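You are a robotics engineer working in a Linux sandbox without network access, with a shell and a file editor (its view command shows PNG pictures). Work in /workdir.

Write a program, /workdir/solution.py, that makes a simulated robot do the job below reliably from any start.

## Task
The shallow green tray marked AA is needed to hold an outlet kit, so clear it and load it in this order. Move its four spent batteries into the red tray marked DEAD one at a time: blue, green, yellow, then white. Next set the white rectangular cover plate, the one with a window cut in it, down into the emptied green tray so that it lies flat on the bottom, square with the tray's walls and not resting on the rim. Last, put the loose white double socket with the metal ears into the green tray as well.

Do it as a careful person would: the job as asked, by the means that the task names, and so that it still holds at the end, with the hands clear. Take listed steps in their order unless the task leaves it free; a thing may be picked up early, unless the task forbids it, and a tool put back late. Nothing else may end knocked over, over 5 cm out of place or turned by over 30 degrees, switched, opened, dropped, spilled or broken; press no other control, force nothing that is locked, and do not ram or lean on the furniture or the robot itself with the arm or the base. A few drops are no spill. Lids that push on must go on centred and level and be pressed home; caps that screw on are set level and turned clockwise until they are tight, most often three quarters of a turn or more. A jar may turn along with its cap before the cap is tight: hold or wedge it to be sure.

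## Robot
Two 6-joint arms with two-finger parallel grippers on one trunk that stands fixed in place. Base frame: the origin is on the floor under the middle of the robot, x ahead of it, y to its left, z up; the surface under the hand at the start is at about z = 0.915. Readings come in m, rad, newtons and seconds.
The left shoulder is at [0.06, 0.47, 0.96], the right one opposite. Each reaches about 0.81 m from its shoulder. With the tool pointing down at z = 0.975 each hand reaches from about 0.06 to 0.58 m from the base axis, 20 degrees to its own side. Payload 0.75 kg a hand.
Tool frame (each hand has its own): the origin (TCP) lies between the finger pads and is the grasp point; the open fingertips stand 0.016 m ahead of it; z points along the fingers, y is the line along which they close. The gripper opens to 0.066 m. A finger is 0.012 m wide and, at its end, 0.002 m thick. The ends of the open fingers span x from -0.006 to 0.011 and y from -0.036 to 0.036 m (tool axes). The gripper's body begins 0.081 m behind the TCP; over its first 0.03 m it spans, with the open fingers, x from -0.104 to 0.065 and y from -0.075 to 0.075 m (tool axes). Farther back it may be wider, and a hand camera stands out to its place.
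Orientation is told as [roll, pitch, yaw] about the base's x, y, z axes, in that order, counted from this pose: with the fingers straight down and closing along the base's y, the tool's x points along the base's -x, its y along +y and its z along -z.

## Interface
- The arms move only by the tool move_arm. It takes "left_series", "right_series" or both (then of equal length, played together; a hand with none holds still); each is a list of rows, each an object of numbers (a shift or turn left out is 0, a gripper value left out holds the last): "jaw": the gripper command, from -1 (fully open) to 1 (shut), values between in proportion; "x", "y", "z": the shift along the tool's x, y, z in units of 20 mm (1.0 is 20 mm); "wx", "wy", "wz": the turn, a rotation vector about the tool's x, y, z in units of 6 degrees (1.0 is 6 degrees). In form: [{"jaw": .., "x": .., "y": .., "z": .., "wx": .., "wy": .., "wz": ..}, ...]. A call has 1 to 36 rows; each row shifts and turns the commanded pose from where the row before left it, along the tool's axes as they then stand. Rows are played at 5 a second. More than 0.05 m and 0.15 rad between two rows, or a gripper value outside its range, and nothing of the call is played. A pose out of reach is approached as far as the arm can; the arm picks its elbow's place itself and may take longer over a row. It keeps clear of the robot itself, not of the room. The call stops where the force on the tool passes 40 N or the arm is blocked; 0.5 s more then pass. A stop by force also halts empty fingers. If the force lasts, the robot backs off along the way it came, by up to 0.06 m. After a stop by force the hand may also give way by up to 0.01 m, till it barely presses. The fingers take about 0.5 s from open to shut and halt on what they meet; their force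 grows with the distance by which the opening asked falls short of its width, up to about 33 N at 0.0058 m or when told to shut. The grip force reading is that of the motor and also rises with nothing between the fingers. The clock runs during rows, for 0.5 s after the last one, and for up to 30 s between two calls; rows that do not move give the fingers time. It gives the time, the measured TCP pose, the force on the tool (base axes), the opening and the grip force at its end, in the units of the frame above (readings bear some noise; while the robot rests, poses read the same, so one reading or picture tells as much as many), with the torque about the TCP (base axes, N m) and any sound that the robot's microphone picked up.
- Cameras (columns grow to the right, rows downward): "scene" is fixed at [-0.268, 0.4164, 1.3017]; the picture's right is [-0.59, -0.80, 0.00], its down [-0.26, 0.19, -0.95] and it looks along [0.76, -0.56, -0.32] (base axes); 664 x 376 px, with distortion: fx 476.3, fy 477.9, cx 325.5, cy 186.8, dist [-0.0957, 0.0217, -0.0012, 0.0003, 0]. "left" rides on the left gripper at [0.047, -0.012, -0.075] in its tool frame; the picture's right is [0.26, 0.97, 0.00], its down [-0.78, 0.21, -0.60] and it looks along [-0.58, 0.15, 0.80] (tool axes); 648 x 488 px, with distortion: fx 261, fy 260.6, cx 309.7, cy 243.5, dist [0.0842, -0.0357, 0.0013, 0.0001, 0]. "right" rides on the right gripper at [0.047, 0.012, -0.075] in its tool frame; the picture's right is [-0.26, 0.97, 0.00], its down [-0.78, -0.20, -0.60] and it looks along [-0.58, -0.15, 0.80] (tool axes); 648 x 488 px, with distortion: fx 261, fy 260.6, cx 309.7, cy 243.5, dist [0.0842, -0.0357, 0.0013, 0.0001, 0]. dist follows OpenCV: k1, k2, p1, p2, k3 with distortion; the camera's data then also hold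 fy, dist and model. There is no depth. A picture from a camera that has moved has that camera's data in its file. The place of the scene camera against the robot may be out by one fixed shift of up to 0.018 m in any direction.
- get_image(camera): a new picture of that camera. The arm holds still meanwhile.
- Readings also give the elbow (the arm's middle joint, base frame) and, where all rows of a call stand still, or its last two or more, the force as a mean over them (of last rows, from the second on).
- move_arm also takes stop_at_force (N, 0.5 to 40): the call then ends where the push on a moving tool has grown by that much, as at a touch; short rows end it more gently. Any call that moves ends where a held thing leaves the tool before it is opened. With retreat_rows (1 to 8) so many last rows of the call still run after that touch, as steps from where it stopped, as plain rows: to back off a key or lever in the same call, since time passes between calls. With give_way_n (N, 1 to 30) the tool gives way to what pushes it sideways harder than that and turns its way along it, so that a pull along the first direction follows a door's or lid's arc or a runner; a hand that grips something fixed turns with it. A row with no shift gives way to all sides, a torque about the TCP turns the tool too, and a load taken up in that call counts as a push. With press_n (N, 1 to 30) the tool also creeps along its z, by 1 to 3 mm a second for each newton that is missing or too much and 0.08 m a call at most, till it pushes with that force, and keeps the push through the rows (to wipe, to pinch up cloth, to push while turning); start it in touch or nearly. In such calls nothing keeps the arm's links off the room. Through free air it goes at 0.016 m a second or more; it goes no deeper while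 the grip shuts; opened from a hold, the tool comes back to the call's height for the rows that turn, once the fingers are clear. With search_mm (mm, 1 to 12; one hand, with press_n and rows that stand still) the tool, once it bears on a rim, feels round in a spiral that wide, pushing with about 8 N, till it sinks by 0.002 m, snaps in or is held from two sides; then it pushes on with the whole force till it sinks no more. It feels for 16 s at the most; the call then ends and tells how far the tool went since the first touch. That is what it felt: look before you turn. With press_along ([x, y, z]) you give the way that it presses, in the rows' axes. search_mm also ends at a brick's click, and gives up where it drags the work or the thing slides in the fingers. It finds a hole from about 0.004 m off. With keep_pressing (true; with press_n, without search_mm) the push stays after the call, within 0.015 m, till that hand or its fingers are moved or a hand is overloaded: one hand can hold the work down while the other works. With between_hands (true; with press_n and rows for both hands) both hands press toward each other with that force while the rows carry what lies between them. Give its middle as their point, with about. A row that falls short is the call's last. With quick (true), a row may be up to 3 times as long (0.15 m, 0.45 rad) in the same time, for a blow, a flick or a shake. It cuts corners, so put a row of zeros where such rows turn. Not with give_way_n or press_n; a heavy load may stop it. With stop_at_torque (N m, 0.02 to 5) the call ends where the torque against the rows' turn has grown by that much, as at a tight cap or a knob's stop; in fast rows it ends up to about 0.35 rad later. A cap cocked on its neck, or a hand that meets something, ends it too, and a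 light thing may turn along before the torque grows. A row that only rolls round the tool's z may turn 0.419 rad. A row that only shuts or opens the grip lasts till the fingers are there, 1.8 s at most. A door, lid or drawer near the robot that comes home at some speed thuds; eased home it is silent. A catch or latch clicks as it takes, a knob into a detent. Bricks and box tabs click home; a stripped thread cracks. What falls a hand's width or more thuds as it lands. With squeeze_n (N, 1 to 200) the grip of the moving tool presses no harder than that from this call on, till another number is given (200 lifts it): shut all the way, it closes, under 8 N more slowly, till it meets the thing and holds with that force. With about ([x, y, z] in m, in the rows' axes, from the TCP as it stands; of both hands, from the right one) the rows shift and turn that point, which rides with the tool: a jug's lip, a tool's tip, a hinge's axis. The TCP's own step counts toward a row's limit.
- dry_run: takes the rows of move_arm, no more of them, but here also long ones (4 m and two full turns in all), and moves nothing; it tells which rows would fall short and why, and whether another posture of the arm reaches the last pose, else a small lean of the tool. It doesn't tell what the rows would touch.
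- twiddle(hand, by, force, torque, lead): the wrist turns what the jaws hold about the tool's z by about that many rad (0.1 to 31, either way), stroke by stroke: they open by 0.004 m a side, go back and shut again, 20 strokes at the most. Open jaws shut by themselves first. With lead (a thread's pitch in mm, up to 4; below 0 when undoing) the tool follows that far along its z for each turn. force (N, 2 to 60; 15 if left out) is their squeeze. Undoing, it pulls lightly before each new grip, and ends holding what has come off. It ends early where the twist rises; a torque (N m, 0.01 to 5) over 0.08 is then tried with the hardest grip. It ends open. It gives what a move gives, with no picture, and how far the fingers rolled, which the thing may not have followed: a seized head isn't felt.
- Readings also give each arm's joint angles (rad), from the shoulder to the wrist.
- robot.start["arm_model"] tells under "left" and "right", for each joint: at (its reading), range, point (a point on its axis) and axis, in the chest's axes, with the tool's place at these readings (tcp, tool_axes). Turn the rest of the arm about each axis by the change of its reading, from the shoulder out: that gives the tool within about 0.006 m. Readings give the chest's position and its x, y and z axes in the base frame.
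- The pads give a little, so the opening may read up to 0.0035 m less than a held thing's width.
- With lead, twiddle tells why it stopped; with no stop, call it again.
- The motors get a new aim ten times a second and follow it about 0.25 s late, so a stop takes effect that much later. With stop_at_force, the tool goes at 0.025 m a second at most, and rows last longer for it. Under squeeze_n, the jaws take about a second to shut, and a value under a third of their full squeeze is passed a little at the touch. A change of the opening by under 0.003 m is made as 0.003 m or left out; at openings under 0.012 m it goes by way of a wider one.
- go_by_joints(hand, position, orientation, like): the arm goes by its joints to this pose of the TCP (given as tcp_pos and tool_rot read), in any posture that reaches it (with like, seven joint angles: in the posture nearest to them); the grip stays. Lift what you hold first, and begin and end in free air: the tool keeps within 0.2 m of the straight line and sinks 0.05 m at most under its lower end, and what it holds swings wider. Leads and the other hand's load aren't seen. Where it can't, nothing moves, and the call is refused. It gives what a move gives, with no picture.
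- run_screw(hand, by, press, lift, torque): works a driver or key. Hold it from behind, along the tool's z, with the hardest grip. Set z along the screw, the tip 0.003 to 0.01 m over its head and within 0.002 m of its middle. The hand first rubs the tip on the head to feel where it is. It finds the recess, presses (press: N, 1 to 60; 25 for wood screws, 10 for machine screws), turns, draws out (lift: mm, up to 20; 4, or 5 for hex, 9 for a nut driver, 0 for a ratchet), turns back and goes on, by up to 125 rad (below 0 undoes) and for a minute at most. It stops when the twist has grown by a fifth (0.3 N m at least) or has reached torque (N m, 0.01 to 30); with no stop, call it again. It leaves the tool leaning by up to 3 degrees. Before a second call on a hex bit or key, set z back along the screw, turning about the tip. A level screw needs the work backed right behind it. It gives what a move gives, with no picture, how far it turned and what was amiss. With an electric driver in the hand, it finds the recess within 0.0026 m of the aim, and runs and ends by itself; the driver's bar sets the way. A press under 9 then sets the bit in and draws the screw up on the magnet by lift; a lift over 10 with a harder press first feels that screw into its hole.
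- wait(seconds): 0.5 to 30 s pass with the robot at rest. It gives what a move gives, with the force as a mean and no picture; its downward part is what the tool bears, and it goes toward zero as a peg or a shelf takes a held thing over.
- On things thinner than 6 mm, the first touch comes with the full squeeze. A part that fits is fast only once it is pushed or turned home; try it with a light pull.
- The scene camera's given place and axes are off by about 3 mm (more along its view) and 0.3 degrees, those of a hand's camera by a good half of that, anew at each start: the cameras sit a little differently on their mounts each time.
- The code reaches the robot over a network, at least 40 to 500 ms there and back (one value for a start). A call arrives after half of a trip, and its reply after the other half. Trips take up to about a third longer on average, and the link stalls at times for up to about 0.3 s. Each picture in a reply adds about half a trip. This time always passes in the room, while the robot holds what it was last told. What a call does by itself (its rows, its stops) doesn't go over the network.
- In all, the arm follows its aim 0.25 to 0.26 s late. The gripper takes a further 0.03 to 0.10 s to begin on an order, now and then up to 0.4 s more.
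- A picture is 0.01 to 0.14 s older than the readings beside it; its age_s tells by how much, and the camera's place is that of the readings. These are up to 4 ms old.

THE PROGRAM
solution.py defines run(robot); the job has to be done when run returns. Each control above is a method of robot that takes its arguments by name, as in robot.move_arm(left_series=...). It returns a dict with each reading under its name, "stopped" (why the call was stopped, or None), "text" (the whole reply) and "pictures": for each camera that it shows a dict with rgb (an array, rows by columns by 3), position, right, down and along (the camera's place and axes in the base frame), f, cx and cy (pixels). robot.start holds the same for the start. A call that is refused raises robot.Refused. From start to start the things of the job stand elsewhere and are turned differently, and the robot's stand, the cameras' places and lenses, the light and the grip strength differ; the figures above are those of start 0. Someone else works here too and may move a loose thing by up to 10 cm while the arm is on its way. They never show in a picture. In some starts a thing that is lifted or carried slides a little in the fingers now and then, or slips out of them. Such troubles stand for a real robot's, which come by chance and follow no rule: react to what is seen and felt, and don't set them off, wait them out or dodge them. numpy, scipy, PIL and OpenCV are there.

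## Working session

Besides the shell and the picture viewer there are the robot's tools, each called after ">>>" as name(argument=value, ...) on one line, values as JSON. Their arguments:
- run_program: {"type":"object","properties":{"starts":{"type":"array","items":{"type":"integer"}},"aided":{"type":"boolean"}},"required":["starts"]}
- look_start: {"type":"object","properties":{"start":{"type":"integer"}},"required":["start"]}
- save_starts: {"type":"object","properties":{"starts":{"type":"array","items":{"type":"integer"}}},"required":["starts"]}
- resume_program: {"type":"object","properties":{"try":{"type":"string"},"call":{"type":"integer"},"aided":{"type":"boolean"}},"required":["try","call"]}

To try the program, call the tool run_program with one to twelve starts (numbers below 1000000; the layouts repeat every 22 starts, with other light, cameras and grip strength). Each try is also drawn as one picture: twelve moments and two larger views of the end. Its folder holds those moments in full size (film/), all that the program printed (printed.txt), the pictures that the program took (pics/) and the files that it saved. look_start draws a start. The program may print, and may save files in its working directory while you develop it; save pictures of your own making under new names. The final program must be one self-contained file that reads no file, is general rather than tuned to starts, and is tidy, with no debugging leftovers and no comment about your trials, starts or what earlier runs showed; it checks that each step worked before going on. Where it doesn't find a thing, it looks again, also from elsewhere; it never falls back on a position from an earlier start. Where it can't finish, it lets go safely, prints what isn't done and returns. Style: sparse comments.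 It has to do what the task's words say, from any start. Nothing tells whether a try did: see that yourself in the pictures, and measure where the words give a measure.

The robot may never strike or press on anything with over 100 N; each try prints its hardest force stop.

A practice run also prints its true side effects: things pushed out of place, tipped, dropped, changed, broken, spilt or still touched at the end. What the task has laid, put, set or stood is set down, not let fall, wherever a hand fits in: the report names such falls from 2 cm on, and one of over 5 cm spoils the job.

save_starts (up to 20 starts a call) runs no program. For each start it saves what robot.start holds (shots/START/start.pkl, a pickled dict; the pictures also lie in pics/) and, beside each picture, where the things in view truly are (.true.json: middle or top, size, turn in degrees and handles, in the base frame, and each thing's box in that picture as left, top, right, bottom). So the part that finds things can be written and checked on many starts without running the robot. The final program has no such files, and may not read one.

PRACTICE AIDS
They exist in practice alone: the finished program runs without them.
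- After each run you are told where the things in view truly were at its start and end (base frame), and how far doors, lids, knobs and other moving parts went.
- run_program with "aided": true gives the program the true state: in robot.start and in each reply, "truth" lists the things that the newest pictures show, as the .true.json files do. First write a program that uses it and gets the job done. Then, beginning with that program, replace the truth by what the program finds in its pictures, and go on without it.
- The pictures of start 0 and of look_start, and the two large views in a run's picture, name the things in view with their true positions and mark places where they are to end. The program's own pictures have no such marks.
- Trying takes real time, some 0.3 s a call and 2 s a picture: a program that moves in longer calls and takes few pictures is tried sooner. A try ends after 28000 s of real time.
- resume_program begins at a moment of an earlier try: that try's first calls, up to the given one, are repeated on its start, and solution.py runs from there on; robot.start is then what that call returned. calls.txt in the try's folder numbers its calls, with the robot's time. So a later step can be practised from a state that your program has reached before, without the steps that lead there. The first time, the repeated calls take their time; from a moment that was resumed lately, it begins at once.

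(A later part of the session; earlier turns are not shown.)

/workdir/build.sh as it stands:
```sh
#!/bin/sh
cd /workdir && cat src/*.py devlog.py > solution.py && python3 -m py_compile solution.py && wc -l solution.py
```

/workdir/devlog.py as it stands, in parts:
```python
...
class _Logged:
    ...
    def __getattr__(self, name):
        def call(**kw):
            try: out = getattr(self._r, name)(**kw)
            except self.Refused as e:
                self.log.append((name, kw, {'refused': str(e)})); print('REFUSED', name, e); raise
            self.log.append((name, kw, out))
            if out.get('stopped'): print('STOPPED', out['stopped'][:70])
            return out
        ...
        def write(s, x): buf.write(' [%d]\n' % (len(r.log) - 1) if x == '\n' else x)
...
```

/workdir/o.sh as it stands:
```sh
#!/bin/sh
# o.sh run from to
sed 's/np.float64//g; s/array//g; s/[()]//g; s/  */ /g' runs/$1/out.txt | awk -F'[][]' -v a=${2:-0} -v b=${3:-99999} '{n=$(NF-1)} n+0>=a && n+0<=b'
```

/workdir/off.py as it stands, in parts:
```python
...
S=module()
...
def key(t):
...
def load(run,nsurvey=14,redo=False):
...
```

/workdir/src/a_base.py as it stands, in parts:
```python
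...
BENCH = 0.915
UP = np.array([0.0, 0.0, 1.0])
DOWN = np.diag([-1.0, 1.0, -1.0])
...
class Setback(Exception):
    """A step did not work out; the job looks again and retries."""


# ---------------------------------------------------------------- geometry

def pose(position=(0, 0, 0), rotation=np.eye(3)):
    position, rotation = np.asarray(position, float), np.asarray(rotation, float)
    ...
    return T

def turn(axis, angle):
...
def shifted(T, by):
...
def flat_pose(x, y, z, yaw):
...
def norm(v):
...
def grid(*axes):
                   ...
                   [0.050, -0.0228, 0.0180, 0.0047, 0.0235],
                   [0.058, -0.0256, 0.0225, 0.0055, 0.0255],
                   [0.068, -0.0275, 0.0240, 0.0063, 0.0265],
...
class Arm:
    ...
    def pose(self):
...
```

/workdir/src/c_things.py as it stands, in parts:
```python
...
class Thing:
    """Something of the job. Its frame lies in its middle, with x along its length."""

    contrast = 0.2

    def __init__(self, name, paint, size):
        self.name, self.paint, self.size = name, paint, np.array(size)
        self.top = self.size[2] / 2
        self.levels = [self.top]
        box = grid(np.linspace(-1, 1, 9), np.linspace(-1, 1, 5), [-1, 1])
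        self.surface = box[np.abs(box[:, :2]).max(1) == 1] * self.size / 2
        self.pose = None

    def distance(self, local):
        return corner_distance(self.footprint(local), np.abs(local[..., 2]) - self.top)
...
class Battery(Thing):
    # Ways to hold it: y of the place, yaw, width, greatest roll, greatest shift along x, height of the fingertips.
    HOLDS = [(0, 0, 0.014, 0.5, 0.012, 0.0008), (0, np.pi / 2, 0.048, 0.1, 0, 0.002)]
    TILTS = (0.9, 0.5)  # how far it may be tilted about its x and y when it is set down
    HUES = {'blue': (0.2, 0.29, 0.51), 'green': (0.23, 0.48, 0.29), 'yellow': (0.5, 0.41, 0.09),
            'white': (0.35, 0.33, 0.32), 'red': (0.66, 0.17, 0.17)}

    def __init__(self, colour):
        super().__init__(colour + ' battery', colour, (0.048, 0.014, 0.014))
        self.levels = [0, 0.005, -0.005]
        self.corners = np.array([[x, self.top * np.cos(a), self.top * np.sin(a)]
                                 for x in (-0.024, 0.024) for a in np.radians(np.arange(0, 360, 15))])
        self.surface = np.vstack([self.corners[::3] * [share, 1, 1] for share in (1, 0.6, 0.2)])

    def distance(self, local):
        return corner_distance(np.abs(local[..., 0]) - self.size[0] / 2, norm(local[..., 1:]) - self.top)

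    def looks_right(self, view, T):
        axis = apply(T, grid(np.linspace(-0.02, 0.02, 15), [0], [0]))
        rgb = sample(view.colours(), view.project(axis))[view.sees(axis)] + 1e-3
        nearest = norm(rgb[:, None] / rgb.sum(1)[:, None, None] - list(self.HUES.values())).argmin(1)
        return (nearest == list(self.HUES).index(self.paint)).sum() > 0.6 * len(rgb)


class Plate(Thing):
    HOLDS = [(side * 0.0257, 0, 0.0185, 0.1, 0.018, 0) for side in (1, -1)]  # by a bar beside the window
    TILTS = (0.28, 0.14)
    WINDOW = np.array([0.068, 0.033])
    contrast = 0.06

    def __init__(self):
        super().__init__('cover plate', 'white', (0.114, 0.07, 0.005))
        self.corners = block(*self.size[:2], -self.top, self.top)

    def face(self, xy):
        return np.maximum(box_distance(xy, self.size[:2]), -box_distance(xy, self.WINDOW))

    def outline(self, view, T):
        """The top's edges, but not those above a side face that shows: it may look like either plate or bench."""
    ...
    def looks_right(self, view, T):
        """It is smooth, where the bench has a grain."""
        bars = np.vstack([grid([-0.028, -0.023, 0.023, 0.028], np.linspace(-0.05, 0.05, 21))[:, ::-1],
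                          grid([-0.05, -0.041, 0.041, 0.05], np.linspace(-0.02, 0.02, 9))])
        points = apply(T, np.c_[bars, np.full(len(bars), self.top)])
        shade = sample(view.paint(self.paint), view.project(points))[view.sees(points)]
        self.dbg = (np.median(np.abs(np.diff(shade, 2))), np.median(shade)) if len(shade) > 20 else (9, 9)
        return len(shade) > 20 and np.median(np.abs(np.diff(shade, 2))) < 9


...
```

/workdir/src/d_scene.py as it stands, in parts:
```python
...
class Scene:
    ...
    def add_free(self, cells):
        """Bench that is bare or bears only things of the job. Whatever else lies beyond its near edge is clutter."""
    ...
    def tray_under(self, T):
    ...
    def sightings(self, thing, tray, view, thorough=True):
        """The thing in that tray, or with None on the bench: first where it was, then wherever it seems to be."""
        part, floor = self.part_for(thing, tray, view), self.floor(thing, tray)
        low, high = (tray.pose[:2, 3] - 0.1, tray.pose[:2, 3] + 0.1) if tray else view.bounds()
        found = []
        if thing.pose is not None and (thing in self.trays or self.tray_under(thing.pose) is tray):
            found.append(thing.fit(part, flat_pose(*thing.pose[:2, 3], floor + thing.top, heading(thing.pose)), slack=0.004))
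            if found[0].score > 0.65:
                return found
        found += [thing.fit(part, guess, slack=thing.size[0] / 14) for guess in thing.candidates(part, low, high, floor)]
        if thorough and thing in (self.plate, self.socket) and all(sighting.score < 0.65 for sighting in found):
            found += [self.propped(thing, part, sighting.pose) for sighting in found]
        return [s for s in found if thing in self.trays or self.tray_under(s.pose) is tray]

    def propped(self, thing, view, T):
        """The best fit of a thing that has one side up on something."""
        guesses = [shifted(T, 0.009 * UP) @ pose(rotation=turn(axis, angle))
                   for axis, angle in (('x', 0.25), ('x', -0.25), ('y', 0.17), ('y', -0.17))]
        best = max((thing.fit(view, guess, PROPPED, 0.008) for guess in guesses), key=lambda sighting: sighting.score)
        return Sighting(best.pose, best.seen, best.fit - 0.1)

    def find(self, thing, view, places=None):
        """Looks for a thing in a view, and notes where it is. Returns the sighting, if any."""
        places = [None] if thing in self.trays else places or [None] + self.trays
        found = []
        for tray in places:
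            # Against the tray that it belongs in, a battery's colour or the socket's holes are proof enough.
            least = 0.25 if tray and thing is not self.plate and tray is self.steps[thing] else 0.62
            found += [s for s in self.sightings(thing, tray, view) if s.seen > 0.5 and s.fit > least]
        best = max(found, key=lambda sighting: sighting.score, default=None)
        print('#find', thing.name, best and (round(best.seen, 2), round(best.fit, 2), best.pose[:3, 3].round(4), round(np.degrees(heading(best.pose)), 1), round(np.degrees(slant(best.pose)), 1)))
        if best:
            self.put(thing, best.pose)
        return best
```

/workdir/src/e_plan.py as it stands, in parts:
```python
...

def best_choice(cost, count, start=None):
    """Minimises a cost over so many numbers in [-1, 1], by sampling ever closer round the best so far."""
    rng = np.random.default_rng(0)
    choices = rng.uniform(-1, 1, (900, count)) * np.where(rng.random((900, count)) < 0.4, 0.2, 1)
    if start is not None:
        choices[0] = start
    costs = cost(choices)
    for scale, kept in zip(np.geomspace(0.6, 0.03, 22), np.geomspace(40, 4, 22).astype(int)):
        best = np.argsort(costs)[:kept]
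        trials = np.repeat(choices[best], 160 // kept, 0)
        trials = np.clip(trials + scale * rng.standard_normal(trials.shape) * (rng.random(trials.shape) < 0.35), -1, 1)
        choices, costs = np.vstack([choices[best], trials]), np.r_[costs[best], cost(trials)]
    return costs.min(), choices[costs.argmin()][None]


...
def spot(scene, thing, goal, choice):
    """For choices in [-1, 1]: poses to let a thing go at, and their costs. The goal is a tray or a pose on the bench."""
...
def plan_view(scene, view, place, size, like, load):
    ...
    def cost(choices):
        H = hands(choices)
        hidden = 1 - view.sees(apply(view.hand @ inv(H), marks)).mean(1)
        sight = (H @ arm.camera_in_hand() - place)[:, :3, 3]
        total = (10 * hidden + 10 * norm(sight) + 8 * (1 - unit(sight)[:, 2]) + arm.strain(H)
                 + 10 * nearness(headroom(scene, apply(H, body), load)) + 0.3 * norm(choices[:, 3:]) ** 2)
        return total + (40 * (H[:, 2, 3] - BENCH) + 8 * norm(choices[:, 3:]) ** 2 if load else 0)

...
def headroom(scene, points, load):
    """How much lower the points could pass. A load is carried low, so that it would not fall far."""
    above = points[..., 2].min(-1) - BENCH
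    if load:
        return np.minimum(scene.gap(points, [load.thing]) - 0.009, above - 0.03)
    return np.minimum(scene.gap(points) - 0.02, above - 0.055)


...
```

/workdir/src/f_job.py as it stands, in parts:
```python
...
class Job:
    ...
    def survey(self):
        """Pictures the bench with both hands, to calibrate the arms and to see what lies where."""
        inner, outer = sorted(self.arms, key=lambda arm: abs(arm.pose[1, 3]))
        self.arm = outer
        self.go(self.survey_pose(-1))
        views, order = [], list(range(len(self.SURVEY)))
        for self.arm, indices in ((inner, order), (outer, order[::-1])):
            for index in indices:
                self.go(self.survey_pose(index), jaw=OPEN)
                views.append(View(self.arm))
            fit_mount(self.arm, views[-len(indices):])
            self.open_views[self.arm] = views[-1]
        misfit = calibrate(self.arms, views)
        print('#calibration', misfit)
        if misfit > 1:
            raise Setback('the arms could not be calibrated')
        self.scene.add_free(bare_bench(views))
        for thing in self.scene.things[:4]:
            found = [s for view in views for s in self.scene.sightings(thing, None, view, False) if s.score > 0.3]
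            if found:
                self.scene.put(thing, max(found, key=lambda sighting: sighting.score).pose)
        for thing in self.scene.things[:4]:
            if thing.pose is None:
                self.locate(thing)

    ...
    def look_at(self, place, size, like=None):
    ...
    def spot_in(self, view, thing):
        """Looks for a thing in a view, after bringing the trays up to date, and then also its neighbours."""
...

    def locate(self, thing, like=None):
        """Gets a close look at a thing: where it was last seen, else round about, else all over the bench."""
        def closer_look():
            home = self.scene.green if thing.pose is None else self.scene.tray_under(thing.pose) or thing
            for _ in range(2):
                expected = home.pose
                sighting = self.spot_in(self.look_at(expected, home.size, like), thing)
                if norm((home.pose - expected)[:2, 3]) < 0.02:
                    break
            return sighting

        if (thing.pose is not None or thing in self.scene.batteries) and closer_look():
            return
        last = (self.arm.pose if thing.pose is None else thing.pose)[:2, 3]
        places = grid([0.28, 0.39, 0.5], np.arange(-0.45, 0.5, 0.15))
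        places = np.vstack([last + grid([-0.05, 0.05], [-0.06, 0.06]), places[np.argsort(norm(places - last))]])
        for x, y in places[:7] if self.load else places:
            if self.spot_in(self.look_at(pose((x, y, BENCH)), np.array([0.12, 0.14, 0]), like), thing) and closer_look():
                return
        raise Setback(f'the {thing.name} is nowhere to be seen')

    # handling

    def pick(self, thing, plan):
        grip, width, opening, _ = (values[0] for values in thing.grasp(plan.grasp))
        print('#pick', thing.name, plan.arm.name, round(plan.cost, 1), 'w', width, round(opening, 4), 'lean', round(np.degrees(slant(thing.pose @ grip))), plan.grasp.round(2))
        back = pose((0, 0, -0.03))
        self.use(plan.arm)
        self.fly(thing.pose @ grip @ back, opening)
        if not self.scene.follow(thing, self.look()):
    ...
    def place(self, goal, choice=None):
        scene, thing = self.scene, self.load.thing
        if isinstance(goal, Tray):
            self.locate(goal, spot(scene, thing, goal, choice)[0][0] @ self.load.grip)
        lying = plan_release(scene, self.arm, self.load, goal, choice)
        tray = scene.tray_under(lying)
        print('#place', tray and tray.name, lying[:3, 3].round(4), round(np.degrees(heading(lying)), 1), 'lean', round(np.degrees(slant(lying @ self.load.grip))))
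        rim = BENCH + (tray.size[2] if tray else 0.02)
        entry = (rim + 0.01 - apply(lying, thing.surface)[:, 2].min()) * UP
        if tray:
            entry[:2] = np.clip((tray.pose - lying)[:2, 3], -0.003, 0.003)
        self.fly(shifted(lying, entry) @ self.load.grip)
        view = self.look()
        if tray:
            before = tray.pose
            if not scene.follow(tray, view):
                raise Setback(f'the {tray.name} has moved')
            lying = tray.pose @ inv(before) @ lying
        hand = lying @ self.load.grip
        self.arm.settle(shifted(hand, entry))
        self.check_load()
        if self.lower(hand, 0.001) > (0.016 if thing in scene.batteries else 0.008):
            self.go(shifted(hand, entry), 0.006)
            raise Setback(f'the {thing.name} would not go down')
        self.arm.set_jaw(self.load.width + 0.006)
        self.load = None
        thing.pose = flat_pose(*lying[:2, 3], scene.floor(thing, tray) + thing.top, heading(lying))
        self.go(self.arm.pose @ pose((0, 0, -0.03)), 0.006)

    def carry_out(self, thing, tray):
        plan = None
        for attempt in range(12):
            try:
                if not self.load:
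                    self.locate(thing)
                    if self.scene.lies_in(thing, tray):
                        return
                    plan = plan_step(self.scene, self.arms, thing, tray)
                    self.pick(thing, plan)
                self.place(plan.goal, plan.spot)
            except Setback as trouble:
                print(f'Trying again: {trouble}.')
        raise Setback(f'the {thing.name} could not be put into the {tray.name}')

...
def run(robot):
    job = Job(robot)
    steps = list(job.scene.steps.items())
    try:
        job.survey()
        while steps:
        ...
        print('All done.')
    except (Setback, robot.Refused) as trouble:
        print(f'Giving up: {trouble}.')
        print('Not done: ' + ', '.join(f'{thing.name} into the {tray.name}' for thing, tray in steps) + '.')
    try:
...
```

View /workdir/v/a.png

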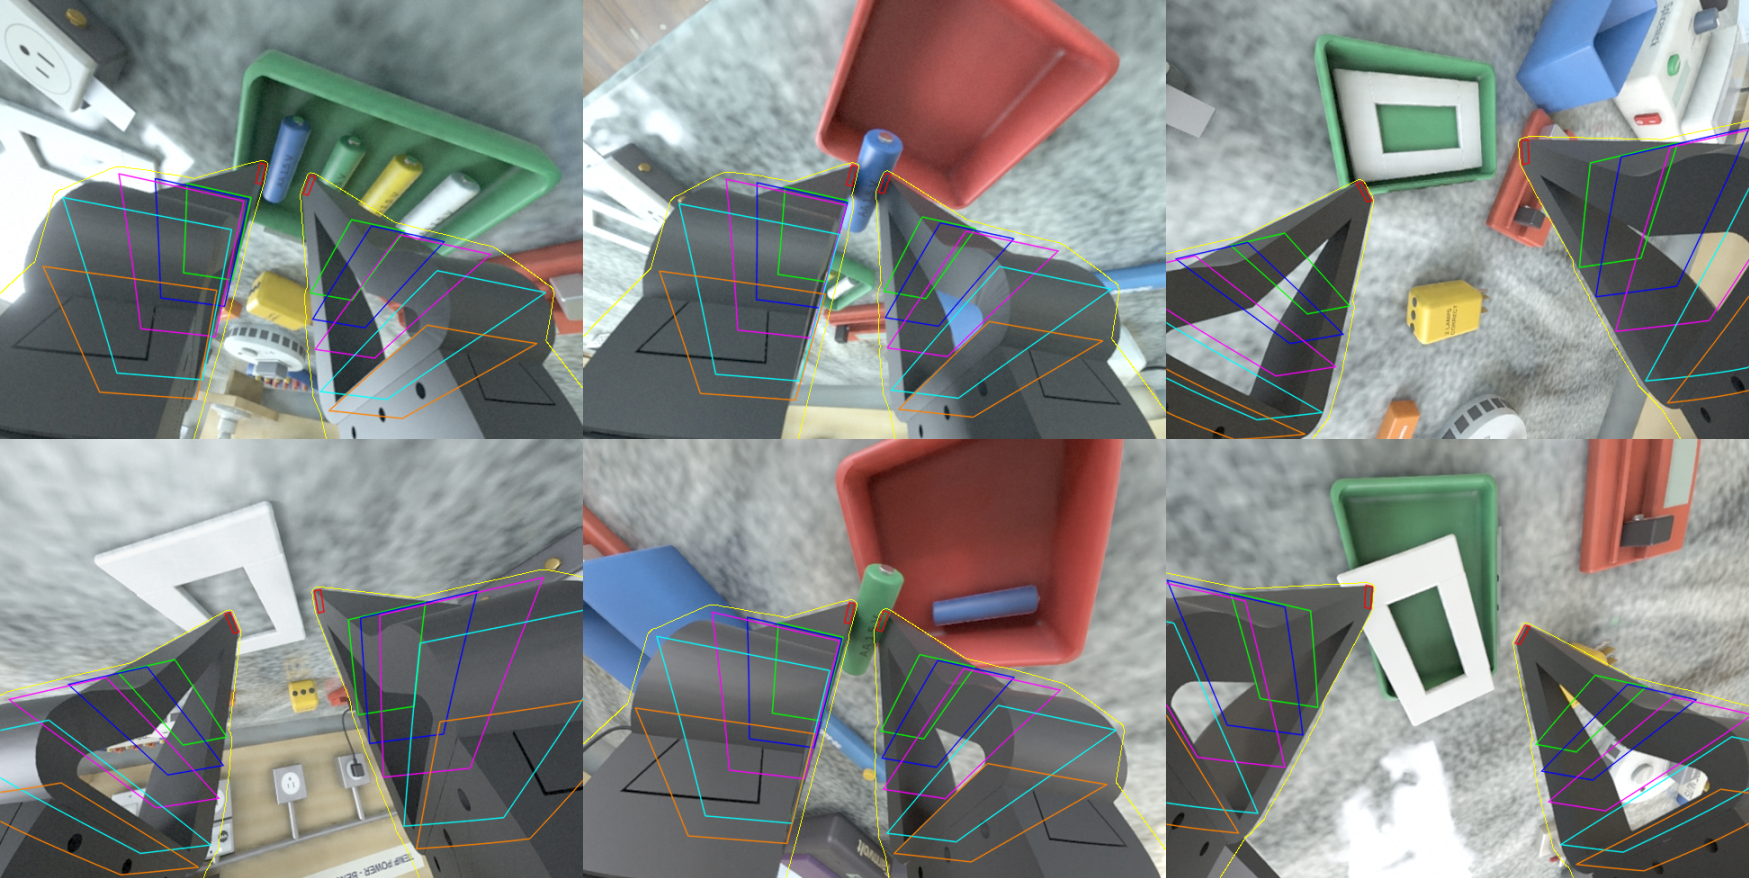

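```bash
cd /workdir && export OMP_NUM_THREADS=1 && python3 - <<'E'
def sub(p,a,b):
    s=open(p).read(); assert s.count(a)==1,(p,a,s.count(a)); open(p,'w').write(s.replace(a,b))
sub('src/a_base.py',"[0.058, -0.0256, 0.0225,","[0.058, -0.0256, 0.0215,")
sub('src/a_base.py','''    """A step did not work out; the job looks again and retries."""
''','''    """A step did not work out; the job looks again and retries."""


class Missing(Setback):
    """A thing was looked for in vain."""
''')
sub('src/c_things.py',"        self.dbg = (np.median(np.abs(np.diff(shade, 2))), np.median(shade)) if len(shade) > 20 else (9, 9)\n","")
sub('src/c_things.py',"np.abs(np.diff(shade, 2))) < 9","np.abs(np.diff(shade, 2))) < 0.03")
sub('src/d_scene.py','''        places = [None] if thing in self.trays else places or [None] + self.trays
        found = []
        for tray in places:
            # Against the tray that it belongs in, a battery's colour or the socket's holes are proof enough.
            least = 0.25 if tray and thing is not self.plate and tray is self.steps[thing] else 0.62
            found += [s for s in self.sightings(thing, tray, view) if s.seen > 0.5 and s.fit > least]
''','''        places = [None] if thing in self.trays else places or [None] + self.trays
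        found = [s for tray in places for s in self.sightings(thing, tray, view) if self.convincing(thing, tray, s)]
''')
sub('src/d_scene.py','''    def find(self, thing''','''    def convincing(self, thing, tray, sighting):
        if thing.pose is not None and norm((sighting.pose - thing.pose)[:3, 3]) < 0.005 and sighting.fit > 0.8:
            return sighting.seen > 0.25
        if tray and tray is self.steps[thing] and thing is not self.plate:  # there, colour or holes are proof enough
            return sighting.seen > 0.5 and sighting.fit > 0.25
        return sighting.seen > (0.7 if thing in self.batteries else 0.5) and sighting.fit > thing.least_fit

    def find(self, thing''')
sub('src/c_things.py','''    contrast = 0.2

''','''    contrast = 0.2
    least_fit = 0.62

''')
sub('src/c_things.py','''    WINDOW = np.array([0.068, 0.033])
    contrast = 0.06
''','''    WINDOW = np.array([0.068, 0.033])
    contrast = 0.06
    least_fit = 0.75
''')
sub('src/e_plan.py','''        total = (10 * hidden + 10 * norm(sight)''','''        total = (14 * hidden + 10 * norm(sight)''')
sub('src/e_plan.py','''(40 * (H[:, 2, 3] - BENCH) + 8 * norm(choices[:, 3:]) ** 2 if load else 0)''','''(30 * (H[:, 2, 3] - BENCH) + 6 * norm(choices[:, 3:]) ** 2 if load else 0)''')
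sub('src/e_plan.py','above - 0.03)','above - 0.045)')
sub('devlog.py','''        def call(**kw):
''','''        def call(**kw):
            if len(self.log) > 380: raise SystemError('too many calls')
''')
E
cat > t16.py <<'E'
from off import *
arms,views,log=load(sys.argv[1])
def tr(v,n,a=0):
    g=[t for t in v.truth if key(t)==n]
    return S.flat_pose(*g[0]['centre'],np.radians(g[0]['yaw']+a)) if g else None
for c in map(int,sys.argv[3:]):
    v=[v for v in views if v.call==c][0]
    sc=S.Scene(); sc.add_free(sc.free)
    sc.green.pose=tr(v,'green'); sc.red.pose=tr(v,'red') if tr(v,'red') is not None else S.flat_pose(.3,.5,.93,0)
    sc.find(sc.green,v)
    print(c,tr(v,'plate',90)[:3,3]); sc.find(getattr(sc,sys.argv[2]),v)
E
python3 t16.py 009_start0 plate 154 156 158 163 165 173 | cut -c1-200; python3 t16.py 009_start5 plate 246| cut -c1-200
python3 - <<'E'
import pickle,numpy as np
from off import key
log=pickle.load(open('runs/009_start5/log.pkl','rb'))
last={}
for i,(k,a,o) in enumerate(log[:330]):
    for t in o.get('truth',[]):
        n=key(t)
        if n in('red','green','plate','outlet'):
            c=np.array(t['centre'])
            if n in last and np.linalg.norm(c-last[n][1])>.02 and n!='plate': print(n,last[n],i,c,o['left_tcp_pos'],o['right_tcp_pos'])
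            last[n]=(i,c)
E
```

```text
#find green tray (np.float64(0.92), np.float64(1.0), array([0.4897, 0.0629, 0.926 ]), np.float64(31.6), np.float64(0.0))
154 [0.491 0.061 0.921]
#find cover plate (np.float64(0.98), np.float64(1.0), array([0.4907, 0.0624, 0.9215]), np.float64(33.0), np.float64(0.0))
#find green tray (np.float64(0.81), np.float64(0.96), array([0.4893, 0.0636, 0.926 ]), np.float64(31.8), np.float64(0.0))
156 [0.491 0.061 0.921]
#find cover plate (np.float64(0.77), np.float64(1.0), array([0.4904, 0.0624, 0.9215]), np.float64(33.0), np.float64(0.0))
#find green tray (np.float64(0.94), np.float64(1.0), array([0.4899, 0.0628, 0.926 ]), np.float64(31.5), np.float64(0.0))
158 [0.491 0.061 0.921]
#find cover plate (np.float64(1.0), np.float64(1.0), array([0.491 , 0.0628, 0.9215]), np.float64(32.9), np.float64(0.0))
#find green tray (np.float64(0.66), np.float64(1.0), array([0.4901, 0.064 , 0.926 ]), np.float64(31.4), np.float64(0.0))
163 [0.491 0.061 0.921]
#find cover plate (np.float64(0.73), np.float64(1.0), array([0.4912, 0.0634, 0.9215]), np.float64(33.0), np.float64(0.0))
#find green tray (np.float64(0.92), np.float64(0.79), array([0.489 , 0.0637, 0.926 ]), np.float64(31.6), np.float64(0.0))
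165 [0.491 0.061 0.921]
#find cover plate (np.float64(0.94), np.float64(1.0), array([0.4906, 0.0636, 0.9215]), np.float64(33.1), np.float64(0.0))
#find green tray (np.float64(1.0), np.float64(0.82), array([0.4898, 0.0648, 0.926 ]), np.float64(31.8), np.float64(0.0))
173 [0.491 0.061 0.921]
#find cover plate (np.float64(1.0), np.float64(1.0), array([0.4911, 0.0642, 0.9215]), np.float64(33.4), np.float64(0.0))
#find green tray (np.float64(0.94), np.float64(0.76), array([0.466 , 0.1262, 0.926 ]), np.float64(84.9), np.float64(0.0))
246 [0.458 0.101 0.939]
#find cover plate (np.float64(0.94), np.float64(0.9), array([0.4576, 0.1017, 0.9405]), np.float64(97.3), np.float64(0.8))
```

```bash
cd /workdir && export OMP_NUM_THREADS=1 && cat > ed.py <<'E'
def sub(p,a,b):
    s=open(p).read(); assert s.count(a)==1,(p,a,s.count(a)); open(p,'w').write(s.replace(a,b))
def between(p,a,b,new):
    s=open(p).read(); assert s.count(a)==1,(p,a,s.count(a)); i=s.index(a); j=s.index(b,i) if b else len(s); open(p,'w').write(s[:i]+new+s[j:])
E
python3 - <<'E'
from ed import *
sub('src/a_base.py','''class Missing(Setback):
    """A thing was looked for in vain."""''','''class DeadEnd(Exception):
    """The job cannot be finished."""''')
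between('src/f_job.py','    def locate(self','    # handling','''    def closer_look(self, thing, like):
        home = self.scene.green if thing.pose is None else self.scene.tray_under(thing.pose) or thing
        for _ in range(2):
            expected = home.pose
            sighting = self.spot_in(self.look_at(expected, home.size, like), thing)
            if norm((home.pose - expected)[:2, 3]) < 0.02:
                break
        return sighting

    def search(self, thing, like=None):
        """Gets a close look at a thing: where it was last seen, else round about, else all over the bench."""
        if (thing.pose is not None or thing in self.scene.batteries) and self.closer_look(thing, like):
            return True
        last = (self.arm.pose if thing.pose is None else thing.pose)[:2, 3]
        places = list(last + np.array([[-0.06, -0.06], [-0.06, 0.06], [0.05, 0.06], [0.05, -0.06]]))
        if not self.load:
            places += sorted(grid([0.3, 0.41, 0.52], np.arange(-0.45, 0.5, 0.15)), key=lambda xy: norm(xy - last))
        return any(self.spot_in(self.look_at(pose((x, y, BENCH)), np.array([0.12, 0.14, 0]), like), thing)
                   and self.closer_look(thing, like) for x, y in places)

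    def locate(self, thing):
        if not (self.search(thing) or self.search(thing, pose(rotation=turn('z', np.pi / 2) @ DOWN))):
            raise DeadEnd(f'the {thing.name} is nowhere to be seen')

''')
sub('src/f_job.py','''        if isinstance(goal, Tray):
            self.locate(goal, spot(scene, thing, goal, choice)[0][0] @ self.load.grip)
''','''        if isinstance(goal, Tray) and not self.search(goal, spot(scene, thing, goal, choice)[0][0] @ self.load.grip):
            self.place(None)
            self.locate(goal)
            return
''')
sub('src/f_job.py',"raise Setback(f'the {thing.name} could not be put","raise DeadEnd(f'the {thing.name} could not be put")
sub('src/f_job.py',"raise Setback('the arms could not","raise DeadEnd('the arms could not")
sub('src/f_job.py',"""    except (Setback, robot.Refused) as trouble:
        print(f'Giving""","""    except (Setback, DeadEnd, robot.Refused) as trouble:
        print(f'Giving""")
sub('src/e_plan.py',"    rng = np.random.default_rng(0)\n","")
sub('src/e_plan.py',"def best_choice(cost, count, start=None):","def best_choice(cost, count, start=None, rng=np.random.default_rng(0)):")
sub('src/d_scene.py',"if thorough and thing in (self.plate, self.socket) and all(","if thorough and thing not in self.trays and all(")
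between('src/d_scene.py',"        guesses = [shifted(T, 0.009","        best = max((thing.fit","""        guesses = [shifted(T, 0.009 * UP) @ pose(rotation=turn(axis, way * angle))
                   for axis, angle in thing.PROPS for way in (1, -1)]
""")
sub('src/c_things.py','''    contrast = 0.2
''','''    PROPS = [('x', 0.25), ('y', 0.17)]  # how it may be tilted when it has fallen on something
    contrast = 0.2
''')
sub('src/c_things.py','''    HUES = {''','''    PROPS = [('y', 0.25)]
    HUES = {''')
E
./build.sh
```

```text
1401 solution.py
```

>>> run_program(starts=[0,3,8,21], aided=true)

```text
start 0: the program ran to its end; ended at 390 s after 182 calls; force stops 0; side effects: none; picture: runs/010_start0/film.png
truly, at the start (base frame, m): AA battery middle [0.456, 0.039, 0.926], turned 122.0 degrees; parts bin middle [0.348, 0.23, 0.935], turned 42.0 degrees; AA battery middle [0.48, 0.054, 0.926], turned 122.0 degrees; AA battery middle [0.504, 0.069, 0.926], turned 122.0 degrees; AA battery middle [0.528, 0.083, 0.926], turned 122.0 degrees; cover plate middle [0.374, -0.092, 0.917], turned -62.0 degrees; aa bin top [0.49, 0.061, 0.919], turned 32.0 degrees; spare outlet middle [0.338, -0.001, 0.928], turned -92.0 degrees; parts bin middle [0.49, 0.061, 0.926], turned 32.0 degrees; wiring box middle [0.59, 0.2, 0.95], turned -5.0 degrees; battery tester slider middle [0.62, 0.038, 0.942], slid to -0.0 (shut 0.0, open 0.024); voltage pen middle [0.576, 0.357, 0.925], turned -86.0 degrees; battery tester middle [0.63, 0.08, 0.93], turned -90.0 degrees; warm white light bulb middle [0.657, -0.486, 0.942], turned -90.0 degrees; splicing stand middle [0.61, -0.34, 0.932], turned -10.0 degrees; voltage pen power key middle [0.572, 0.41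, 0.937], slid to -0.0 (shut 0.0, open 0.003)
truly, at the end (base frame, m): AA battery middle [0.359, 0.247, 0.926], turned 138.0 degrees; parts bin middle [0.347, 0.229, 0.935], turned 42.0 degrees; AA battery middle [0.342, 0.241, 0.926], turned 144.0 degrees; AA battery middle [0.328, 0.196, 0.926], turned 136.0 degrees; AA battery middle [0.35, 0.216, 0.926], turned 141.0 degrees; cover plate middle [0.493, 0.061, 0.921], turned -58.0 degrees; aa bin top [0.49, 0.061, 0.919], turned 32.0 degrees; spare outlet middle [0.488, 0.062, 0.937], turned -75.0 degrees; parts bin middle [0.49, 0.061, 0.926], turned 32.0 degrees; voltage pen power key middle [0.572, 0.41, 0.937], slid to -0.0 (shut 0.0, open 0.003); voltage pen middle [0.576, 0.357, 0.925], turned -86.0 degrees; splicing stand middle [0.61, -0.34, 0.932], turned -10.0 degrees; warm white light bulb middle [0.657, -0.486, 0.942], turned -90.0 degrees; wiring box middle [0.59, 0.2, 0.95], turned -5.0 degrees; parts bin middle [0.66, -0.52, 0.93], turned -90.0 degrees
truly, parts that move: battery tester slider slides from 0 (shut) to 24 (open) mm: -0 at the start, -0 to -0 on the way, -0 at the end; voltage pen power key slides from 0 (shut) to 3 (open) mm: -0 at the start, -0 to -0 on the way, -0 at the end; label printer print key slides from 0 (shut) to 3 (open) mm: -0 at the start, -0 to -0 on the way, -0 at the end; smoke alarm test button slides from 0 (shut) to 3 (open) mm: -0 at the start, -0 to -0 on the way, -0 at the end; label printer word dial turns from 0 (shut) to 140 (open) degrees: 0 at the start, 0 to 0 on the way, 0 at the end; peninsula drawer unit top drawer slides from 0 (shut) to 420 (open) mm: 0 at the start, 0 to 0 on the way, 0 at the end; label printer switch turns from -7 (shut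) to 7 (open) degrees: -7 at the start, -7 to -7 on the way, -7 at the end
All done. [181]
real 651 s, cpu 38 s

start 3: the program crashed; ended at 818 s after 380 calls; force stops 3, the hardest at 40 N; side effects: none; picture: runs/010_start3/film.png
truly, at the start (base frame, m): AA battery middle [0.512, -0.114, 0.926], turned -92.0 degrees; parts bin middle [0.393, 0.091, 0.935], turned -17.0 degrees; AA battery middle [0.484, -0.113, 0.926], turned -92.0 degrees; AA battery middle [0.456, -0.112, 0.926], turned -92.0 degrees; AA battery middle [0.428, -0.111, 0.926], turned -92.0 degrees; cover plate middle [0.341, -0.326, 0.917], turned -102.0 degrees; aa bin top [0.472, -0.113, 0.919], turned 178.0 degrees; spare outlet middle [0.328, -0.142, 0.928], turned 99.0 degrees; parts bin middle [0.472, -0.113, 0.926], turned 178.0 degrees; battery pack middle [0.61, 0.45, 0.941], turned -90.0 degrees; outlet tester middle [0.581, -0.217, 0.933], turned -70.0 degrees; voltage pen power key middle [0.572, 0.26, 0.937], slid to -0.0 (shut 0.0, open 0.003); nine volt battery middle [0.58, -0.34, 0.923], turned -90.0 degrees; voltage pen middle [0.576, 0.207, 0.925], turned -86.0 degrees; shade carton middle [0.66, 0.735, 1.065], turned -90.0 degrees; plaid scarf middle [0.663, 0.744, 1.094], its own corners [[0.548, 0.876, 0.918], [0.541, 0.612, 0.92], [0.769, 0.607, 0.918], [0.763, 0.84, 0.918]], 31% lying open
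truly, at the end (base frame, m): AA battery middle [0.381, 0.125, 0.926], turned 162.0 degrees; parts bin middle [0.383, 0.091, 0.935], turned -26.0 degrees; AA battery middle [0.412, 0.103, 0.926], turned 179.0 degrees; AA battery middle [0.416, 0.07, 0.943], turned 29.0 degrees; AA battery middle [0.426, -0.109, 0.926], turned -92.0 degrees; cover plate middle [0.341, -0.326, 0.917], turned -102.0 degrees; aa bin top [0.474, -0.11, 0.919], turned 179.0 degrees; spare outlet middle [0.328, -0.142, 0.928], turned 99.0 degrees; parts bin middle [0.474, -0.11, 0.926], turned 179.0 degrees; nine volt battery middle [0.58, -0.34, 0.923], turned -90.0 degrees; smoke alarm test button middle [0.67, -0.38, 0.945], slid to -0.0 (shut 0.0, open 0.003); outlet tester middle [0.581, -0.217, 0.933], turned -70.0 degrees; smoke alarm middle [0.7, -0.38, 0.93], turned -90.0 degrees; splicing stand middle [0.61, -0.49, 0.932], turned -10.0 degrees; nine volt battery middle [0.724, -0.38, 0.953], turned -90.0 degrees; battery tester slider middle [0.62, -0.112, 0.942], slid to -0.0 (shut 0.0, open 0.024)
truly, parts that move: voltage pen power key slides from 0 (shut) to 3 (open) mm: -0 at the start, -0 to -0 on the way, -0 at the end; battery tester slider slides from 0 (shut) to 24 (open) mm: -0 at the start, -0 to -0 on the way, -0 at the end; smoke alarm test button slides from 0 (shut) to 3 (open) mm: -0 at the start, -0 to -0 on the way, -0 at the end; label printer print key slides from 0 (shut) to 3 (open) mm: -0 at the start, -0 to -0 on the way, -0 at the end; label printer word dial turns from 0 (shut) to 140 (open) degrees: 0 at the start, 0 to 0 on the way, 0 at the end; label printer switch turns from -7 (shut) to 7 (open) degrees: -7 at the start, -7 to -7 on the way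, -7 at the end; label printer lid turns from 0 (shut) to 100 (open) degrees: -0 at the start, -0 to -0 on the way, -0 at the end
in: the blue battery would not go down. [81]
STOPPED stopped in row 10 (right hand): the force on the tool passed its limit [90]
Trying again: the blue battery would not go down. [95]
Trying again: the blue battery would not go down. [108]
STOPPED stopped in row 17 (right hand): the force on the tool passed its limit [121]
Trying again: the blue battery would not go down. [123]
STOPPED stopped in row 9 (right hand): the held thing left the tool; the comma [133]
STOPPED stopped in row 18 (right hand): the held thing left the tool; the comm [215]
Trying again: the yellow battery has moved. [275]
Trying again: the yellow battery has moved. [281]
Trying again: the yellow battery has moved. [287]
Trying again: the yellow battery has moved. [293]
Trying again: the yellow battery has moved. [303]
Trying again: the yellow battery has moved. [368]
Trying again: the yellow battery has moved. [374]
real 1393 s, cpu 92 s
Traceback (most recent call last):
  File "solution.py", line 1396, in run
    try: _run(r)
         ~~~~^^^
  File "solution.py", line 1361, in run
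    job.carry_out(*steps[0])
    ~~~~~~~~~~~~~^^^^^^^^^^^
  File "solution.py", line 1343, in carry_out
    self.pick(thing, plan)
    ~~~~~~~~~^^^^^^^^^^^^^
  File "solution.py", line 1290, in pick
    self.arm.settle(hand @ pose((0, 0, -0.006 - min(thing.size[2], 0.02))))
    ~~~~~~~~~~~~~~~^^^^^^^^^^^^^^^^^^^^^^^^^^^^^^^^^^^^^^^^^^^^^^^^^^^^^^^^
  File "solution.py", line 321, in settle
    self.travel(self.true_pose(self.q + self.joint_error(goal, 0.015)), step=0.006)
    ~~~~~~~~~~~^^^^^^^^^^^^^^^^^^^^^^^^^^^^^^^^^^^^^^^^^^^^^^^^^^^^^^^^^^^^^^^^^^^^
  File "solution.py", line 309, in travel
    stopped = self.move(*goals, step=step, jaw=jaw)
  File "solution.py", line 296, in move
    return self.play(commands[1:] + commands[-1:], jaw)
           ~~~~~~~~~^^^^^^^^^^^^^^^^^^^^^^^^^^^^^^^^^^^
  File "solution.py", line 256, in play
    reply = self.robot.move_arm(**{self.name + '_series': rows[first:first + 36]}, **options)
  File "solution.py", line 1380, in call
    if len(self.log) > 380: raise SystemError('too many calls')
                            ^^^^^^^^^^^^^^^^^^^^^^^^^^^^^^^^^^^
SystemError: too many calls

start 8: the program ran to its end; ended at 567 s after 258 calls; force stops 0; side effects: none; picture: runs/010_start8/film.png
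truly, at the start (base frame, m): AA battery middle [0.451, 0.048, 0.926], turned 81.0 degrees; parts bin middle [0.47, 0.28, 0.935], turned -60.0 degrees; AA battery middle [0.479, 0.043, 0.926], turned 81.0 degrees; AA battery middle [0.506, 0.039, 0.926], turned 81.0 degrees; AA battery middle [0.534, 0.034, 0.926], turned 81.0 degrees; cover plate middle [0.376, -0.242, 0.917], turned -66.0 degrees; aa bin top [0.491, 0.042, 0.919], turned -9.0 degrees; spare outlet middle [0.358, 0.101, 0.928], turned 4.0 degrees; parts bin middle [0.491, 0.042, 0.926], turned -9.0 degrees; outlet tester middle [0.581, -0.067, 0.933], turned -70.0 degrees; nine volt battery middle [0.58, -0.19, 0.923], turned -90.0 degrees; wiring box middle [0.59, 0.2, 0.95], turned -5.0 degrees; battery tester slider middle [0.62, 0.038, 0.942], slid to -0.0 (shut 0.0, open 0.024); battery tester middle [0.63, 0.08, 0.93], turned -90.0 degrees
truly, at the end (base frame, m): AA battery middle [0.451, 0.268, 0.926], turned 120.0 degrees; parts bin middle [0.47, 0.28, 0.935], turned -60.0 degrees; AA battery middle [0.466, 0.277, 0.926], turned 122.0 degrees; AA battery middle [0.479, 0.284, 0.926], turned 123.0 degrees; cover plate middle [0.494, 0.038, 0.921], turned 81.0 degrees; aa bin top [0.494, 0.036, 0.919], turned -8.0 degrees; spare outlet middle [0.495, 0.037, 0.937], turned 68.0 degrees; parts bin middle [0.494, 0.036, 0.926], turned -8.0 degrees; voltage pen middle [0.576, 0.357, 0.925], turned -86.0 degrees; splicing stand middle [0.61, -0.34, 0.932], turned -10.0 degrees; warm white light bulb middle [0.657, -0.486, 0.942], turned -90.0 degrees; wiring box middle [0.59, 0.2, 0.95], turned -5.0 degrees; parts bin middle [0.66, -0.52, 0.93], turned -90.0 degrees; nine volt battery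 middle [0.58, -0.19, 0.923], turned -90.0 degrees
truly, parts that move: battery tester slider slides from 0 (shut) to 24 (open) mm: -0 at the start, -0 to -0 on the way, -0 at the end; smoke alarm test button slides from 0 (shut) to 3 (open) mm: -0 at the start, -0 to -0 on the way, -0 at the end; voltage pen power key slides from 0 (shut) to 3 (open) mm: -0 at the start, -0 to -0 on the way, -0 at the end; label printer print key slides from 0 (shut) to 3 (open) mm: -0 at the start, -0 to -0 on the way, -0 at the end; label printer word dial turns from 0 (shut) to 140 (open) degrees: 0 at the start, 0 to 0 on the way, 0 at the end; label printer lid turns from 0 (shut) to 100 (open) degrees: -0 at the start, -0 to -0 on the way, -0 at the end; label printer switch turns from -7 (shut) to 7 (open) degrees: -7 at the start, -7 to -7 on the way, -7 at the end
Trying again: the green battery has moved. [62]
Trying again: the fingers did not get round the green battery. [74]
Trying again: the fingers did not get round the green battery. [86]
Trying again: the yellow battery has moved. [113]
Trying again: the yellow battery has moved. [119]
Trying again: the yellow battery has moved. [125]
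Trying again: the yellow battery has moved. [131]
All done. [257]
real 929 s, cpu 55 s

start 21: the program crashed; ended at 823 s after 380 calls; force stops 0; side effects: none; picture: runs/010_start21/film.png
truly, at the start (base frame, m): AA battery middle [0.439, -0.185, 0.926], turned 19.0 degrees; parts bin middle [0.389, 0.154, 0.935], turned 53.0 degrees; AA battery middle [0.448, -0.212, 0.926], turned 19.0 degrees; AA battery middle [0.457, -0.238, 0.926], turned 19.0 degrees; AA battery middle [0.466, -0.265, 0.926], turned 19.0 degrees; cover plate middle [0.456, -0.371, 0.917], turned 74.0 degrees; aa bin top [0.453, -0.223, 0.919], turned -71.0 degrees; spare outlet middle [0.394, -0.023, 0.928], turned -166.0 degrees; parts bin middle [0.453, -0.223, 0.926], turned -71.0 degrees; battery pack middle [0.66, 0.45, 0.941], turned -90.0 degrees; outlet tester middle [0.631, -0.217, 0.933], turned -70.0 degrees; nine volt battery middle [0.63, -0.34, 0.923], turned -90.0 degrees; voltage pen middle [0.626, 0.207, 0.925], turned -86.0 degrees; shade carton middle [0.71, 0.735, 1.065], turned -90.0 degrees; plaid scarf middle [0.713, 0.744, 1.094], its own corners [[0.598, 0.876, 0.918], [0.591, 0.612, 0.92], [0.819, 0.607, 0.918], [0.813, 0.84, 0.918]], 31% lying open; battery tester slider middle [0.67, -0.112, 0.942], slid to -0.0 (shut 0.0, open 0.024)
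truly, at the end (base frame, m): AA battery middle [0.428, 0.158, 0.943], turned -59.0 degrees; parts bin middle [0.396, 0.17, 0.935], turned 60.0 degrees; AA battery middle [0.448, -0.212, 0.926], turned 19.0 degrees; AA battery middle [0.457, -0.238, 0.926], turned 19.0 degrees; AA battery middle [0.466, -0.265, 0.926], turned 19.0 degrees; cover plate middle [0.456, -0.371, 0.917], turned 74.0 degrees; aa bin top [0.453, -0.223, 0.919], turned -71.0 degrees; spare outlet middle [0.394, -0.023, 0.928], turned -166.0 degrees; parts bin middle [0.453, -0.223, 0.926], turned -71.0 degrees; voltage pen power key middle [0.637, 0.259, 0.937], slid to -0.0 (shut 0.0, open 0.003); voltage pen middle [0.641, 0.206, 0.925], turned -85.0 degrees; label printer word dial middle [0.795, 0.2, 0.975], turned to 0.0 degrees (shut 0.0, open 140.0); label printer print key middle [0.77, 0.12, 0.967], slid to -0.0 (shut 0.0, open 0.003); battery pack middle [0.66, 0.45, 0.941], turned -90.0 degrees; wiring box middle [0.64, 0.05, 0.95], turned -5.0 degrees; label printer middle [0.795, 0.16, 0.955], turned -90.0 degrees
truly, parts that move: battery tester slider slides from 0 (shut) to 24 (open) mm: -0 at the start, -0 to -0 on the way, -0 at the end; label printer print key slides from 0 (shut) to 3 (open) mm: -0 at the start, -0 to -0 on the way, -0 at the end; voltage pen power key slides from 0 (shut) to 3 (open) mm: -0 at the start, -0 to -0 on the way, -0 at the end; smoke alarm test button slides from 0 (shut) to 3 (open) mm: -0 at the start, -0 to -0 on the way, -0 at the end; label printer word dial turns from 0 (shut) to 140 (open) degrees: 0 at the start, 0 to 0 on the way, 0 at the end; label printer switch turns from -7 (shut) to 7 (open) degrees: -7 at the start, -7 to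 -7 on the way, -7 at the end; label printer lid turns from 0 (shut) to 100 (open) degrees: -0 at the start, -0 to -0 on the way, -0 at the end
ing again: the blue battery would not go down. [70]
Trying again: the blue battery would not go down. [85]
Trying again: the blue battery would not go down. [100]
STOPPED stopped in row 14 (right hand): the held thing left the tool; the comm [114]
Trying again: the blue battery has moved. [208]
Trying again: the blue battery has moved. [214]
Trying again: the blue battery has moved. [221]
Trying again: the fingers missed the blue battery. [235]
Trying again: the blue battery has moved. [242]
Trying again: the fingers did not get round the blue battery. [349]
Trying again: the fingers missed the blue battery. [379]
Giving up: the blue battery could not be put into the red tray. [379]
Not done: blue battery into the red tray, green battery into the red tray, yellow battery into the red tray, white battery into the red tray, cover plate into the green tray, socket into the green tray. [379]
real 1312 s, cpu 84 s
Traceback (most recent call last):
  File "solution.py", line 1396, in run
    try: _run(r)
         ~~~~^^^
  File "solution.py", line 1368, in run
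    job.finish()
    ~~~~~~~~~~^^
  File "solution.py", line 1352, in finish
    self.use(None)
    ~~~~~~~~^^^^^^
  File "solution.py", line 1186, in use
    self.fly(self.survey_pose(-1), OPEN)
    ~~~~~~~~^^^^^^^^^^^^^^^^^^^^^^^^^^^^
  File "solution.py", line 1180, in fly
    self.go(over, jaw=jaw)
    ~~~~~~~^^^^^^^^^^^^^^^
  File "solution.py", line 1168, in go
    stopped = self.arm.travel(goal, step=min(step, 0.016) if self.load else step, jaw=jaw)
  File "solution.py", line 309, in travel
    stopped = self.move(*goals, step=step, jaw=jaw)
  File "solution.py", line 296, in move
    return self.play(commands[1:] + commands[-1:], jaw)
           ~~~~~~~~~^^^^^^^^^^^^^^^^^^^^^^^^^^^^^^^^^^^
  File "solution.py", line 256, in play
    reply = self.robot.move_arm(**{self.name + '_series': rows[first:first + 36]}, **options)
  File "solution.py", line 1380, in call
    if len(self.log) > 380: raise SystemError('too many calls')
                            ^^^^^^^^^^^^^^^^^^^^^^^^^^^^^^^^^^^
SystemError: too many calls
```

```bash
cd /workdir && ./o.sh 010_start21 0 125 | cut -c1-130 | grep -v "#view\|socket\|plate" | head -90
```

```text
#calibration 0.25107480516957764 [31]
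#find green tray 1.0, 1.0, [ 0.4533, -0.2263, 0.926 ], 108.5, 0.0 [34]
#find blue battery 1.0, 1.0, [ 0.4396, -0.1888, 0.926 ], 18.4, 0.0 [34]
#find green battery 1.0, 0.97, [ 0.4486, -0.215 , 0.926 ], 18.4, 0.0 [34]
#find yellow battery 1.0, 1.0, [ 0.4574, -0.2418, 0.926 ], 18.7, 0.0 [34]
#find white battery 1.0, 1.0, [ 0.4664, -0.2681, 0.926 ], 18.8, 0.0 [34]
#pick blue battery right 8.6 w 0.048 0.0547 lean 1 [[ 0.31 0.58 -0. 0.14 -0.62 0.25]] [34]
#follow blue battery 1.0 1.0 [-0.7 0.9 0. ] [37]
#near [ 0.3 1.5 -1. ] [39]
#lower 0 [0.4 0.5 2. ] [ 0.1 -0.2 0. ] [41]
#lower 2.0 [ 0.2 -0.2 -2.2] [-0.2 0.1 0.1] [42]
#closed 0.0475 [-0.1 -0.2 -3.7] [43]
#held 0.58 1.0 [ 0. -0.7 -1. ] [ 0.1 0.3 -0.2] [46]
#find red tray 0.71, 1.0, [0.389 , 0.1513, 0.935 ], 53.2, 0.0 [46]
#place red tray [0.4193 0.1521 0.9261] 143.1 lean 48 [46]
#held 0.58 1.0 [ 0. -0.2 -0.5] [ 0.1 -0.2 0.3] [49]
#follow red tray 0.42 0.83 [-0.3 2.1 0. ] [49]
#near [-1.1 4. 31.2] [51]
#lower 1.0 [ 1.4 5.5 36.3] [ 2.7 -2.9 0.7] [54]
#lower 4.0 [ 1.5 5.5 36.3] [ 2.9 -2.7 0.9] [55]
#lower 7.0 [ 2. 5.5 36.5] [ 3.3 -2.9 0.7] [56]
Trying again: the blue battery would not go down. [57]
#held 0.58 1.0 [-0. -0.2 -0.2] [ 0. 0.1 -0.2] [59]
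#find red tray 0.8, 0.96, [0.3958, 0.1573, 0.935 ], 54.8, 0.0 [59]
#place red tray [0.4166 0.1446 0.926 ] 146.9 lean 46 [59]
#held 0.58 1.0 [0. 0.2 0.3] [-0. 0. -0.1] [62]
#follow red tray 0.38 0.81 [-1.9 -1.2 0. ] [62]
#near [-0.2 6.2 31.4] [64]
#lower 1.0 [ 0.7 6.6 36.1] [ 3. -2.7 1. ] [67]
#lower 4.0 [ 0.7 6.7 36.2] [ 3.4 -2.8 0.9] [68]
#lower 7.0 [ 0.7 6.5 36.4] [ 3.2 -2.7 0.9] [69]
Trying again: the blue battery would not go down. [70]
#held 0.58 1.0 [-0. -0.2 -0.3] [0. 0.1 0.1] [73]
#find red tray 0.78, 1.0, [0.3999, 0.1596, 0.935 ], 56.2, 0.0 [73]
#place red tray [0.4151 0.1388 0.9261] 146.7 lean 43 [73]
#held 0.58 0.97 [-0. 0.3 0.3] [-0. -0.1 0.1] [76]
#follow red tray 0.38 0.78 [-2. 0.3 0. ] [76]
#near [-1. 3.8 31.4] [79]
#lower 1.0 [ 0.3 5.2 36.6] [ 3. -2. 0.3] [82]
#lower 4.0 [ 1.1 6.1 36.4] [ 3.3 -2.5 0.6] [83]
#lower 7.0 [ 1.1 6. 36.3] [ 3.4 -2.8 0.7] [84]
Trying again: the blue battery would not go down. [85]
#held 0.58 1.0 [ 0. -0.2 -0.3] [ 0. 0.1 -0.1] [87]
#find red tray 0.74, 1.0, [0.4037, 0.1634, 0.935 ], 57.2, 0.0 [87]
#place red tray [0.3788 0.169 0.926 ] 148.4 lean 47 [87]
#held 0.58 1.0 [-1.5 0.8 -0.3] [0. 0.3 0.2] [90]
#follow red tray 0.43 0.8 [-1.6 -1. 0. ] [90]
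#near [ 4.2 2.2 30.9] [94]
#lower 1.0 [ 4.7 4. 35. ] [ 3.4 -1.6 -0.4] [97]
#lower 4.0 [ 4.4 3.3 33.6] [ 3.4 -1. -0.6] [98]
#lower 7.0 [ 5. 5.2 33.6] [ 3.9 -1.9 -0.3] [99]
Trying again: the blue battery would not go down. [100]
#held 0.6 1.0 [ 1.5 -2.2 -0. ] [-0.2 -1.2 -4.5] [103]
#find red tray 0.84, 1.0, [0.4036, 0.1635, 0.935 ], 57.2, 0.0 [103]
#place red tray [0.4256 0.1539 0.9261] 147.6 lean 49 [103]
#held 0.59 1.0 [0.1 0.1 0.3] [ 0. -0.2 0.1] [105]
#follow red tray 0.37 0.54 [-1.1 -0.5 0. ] [105]
#near [-0.4 4.8 27. ] [111]
STOPPED stopped in row 14 right hand: the held thing left the tool; the comm [114]
#lower 1.0 [ 4.7 0.8 13.6] [ 2.3 0.9 -1.6] [114]
#find red tray 1.0, 0.96, [0.3951, 0.1687, 0.935 ], 60.3, 0.0 [121]
#find blue battery None [121]
#find red tray 0.78, 1.0, [0.3943, 0.1686, 0.935 ], 60.3, 0.0 [123]
#find blue battery None [123]
#find red tray 0.86, 0.95, [0.395 , 0.1688, 0.935 ], 60.2, 0.0 [125]
#find blue battery None [125]
```

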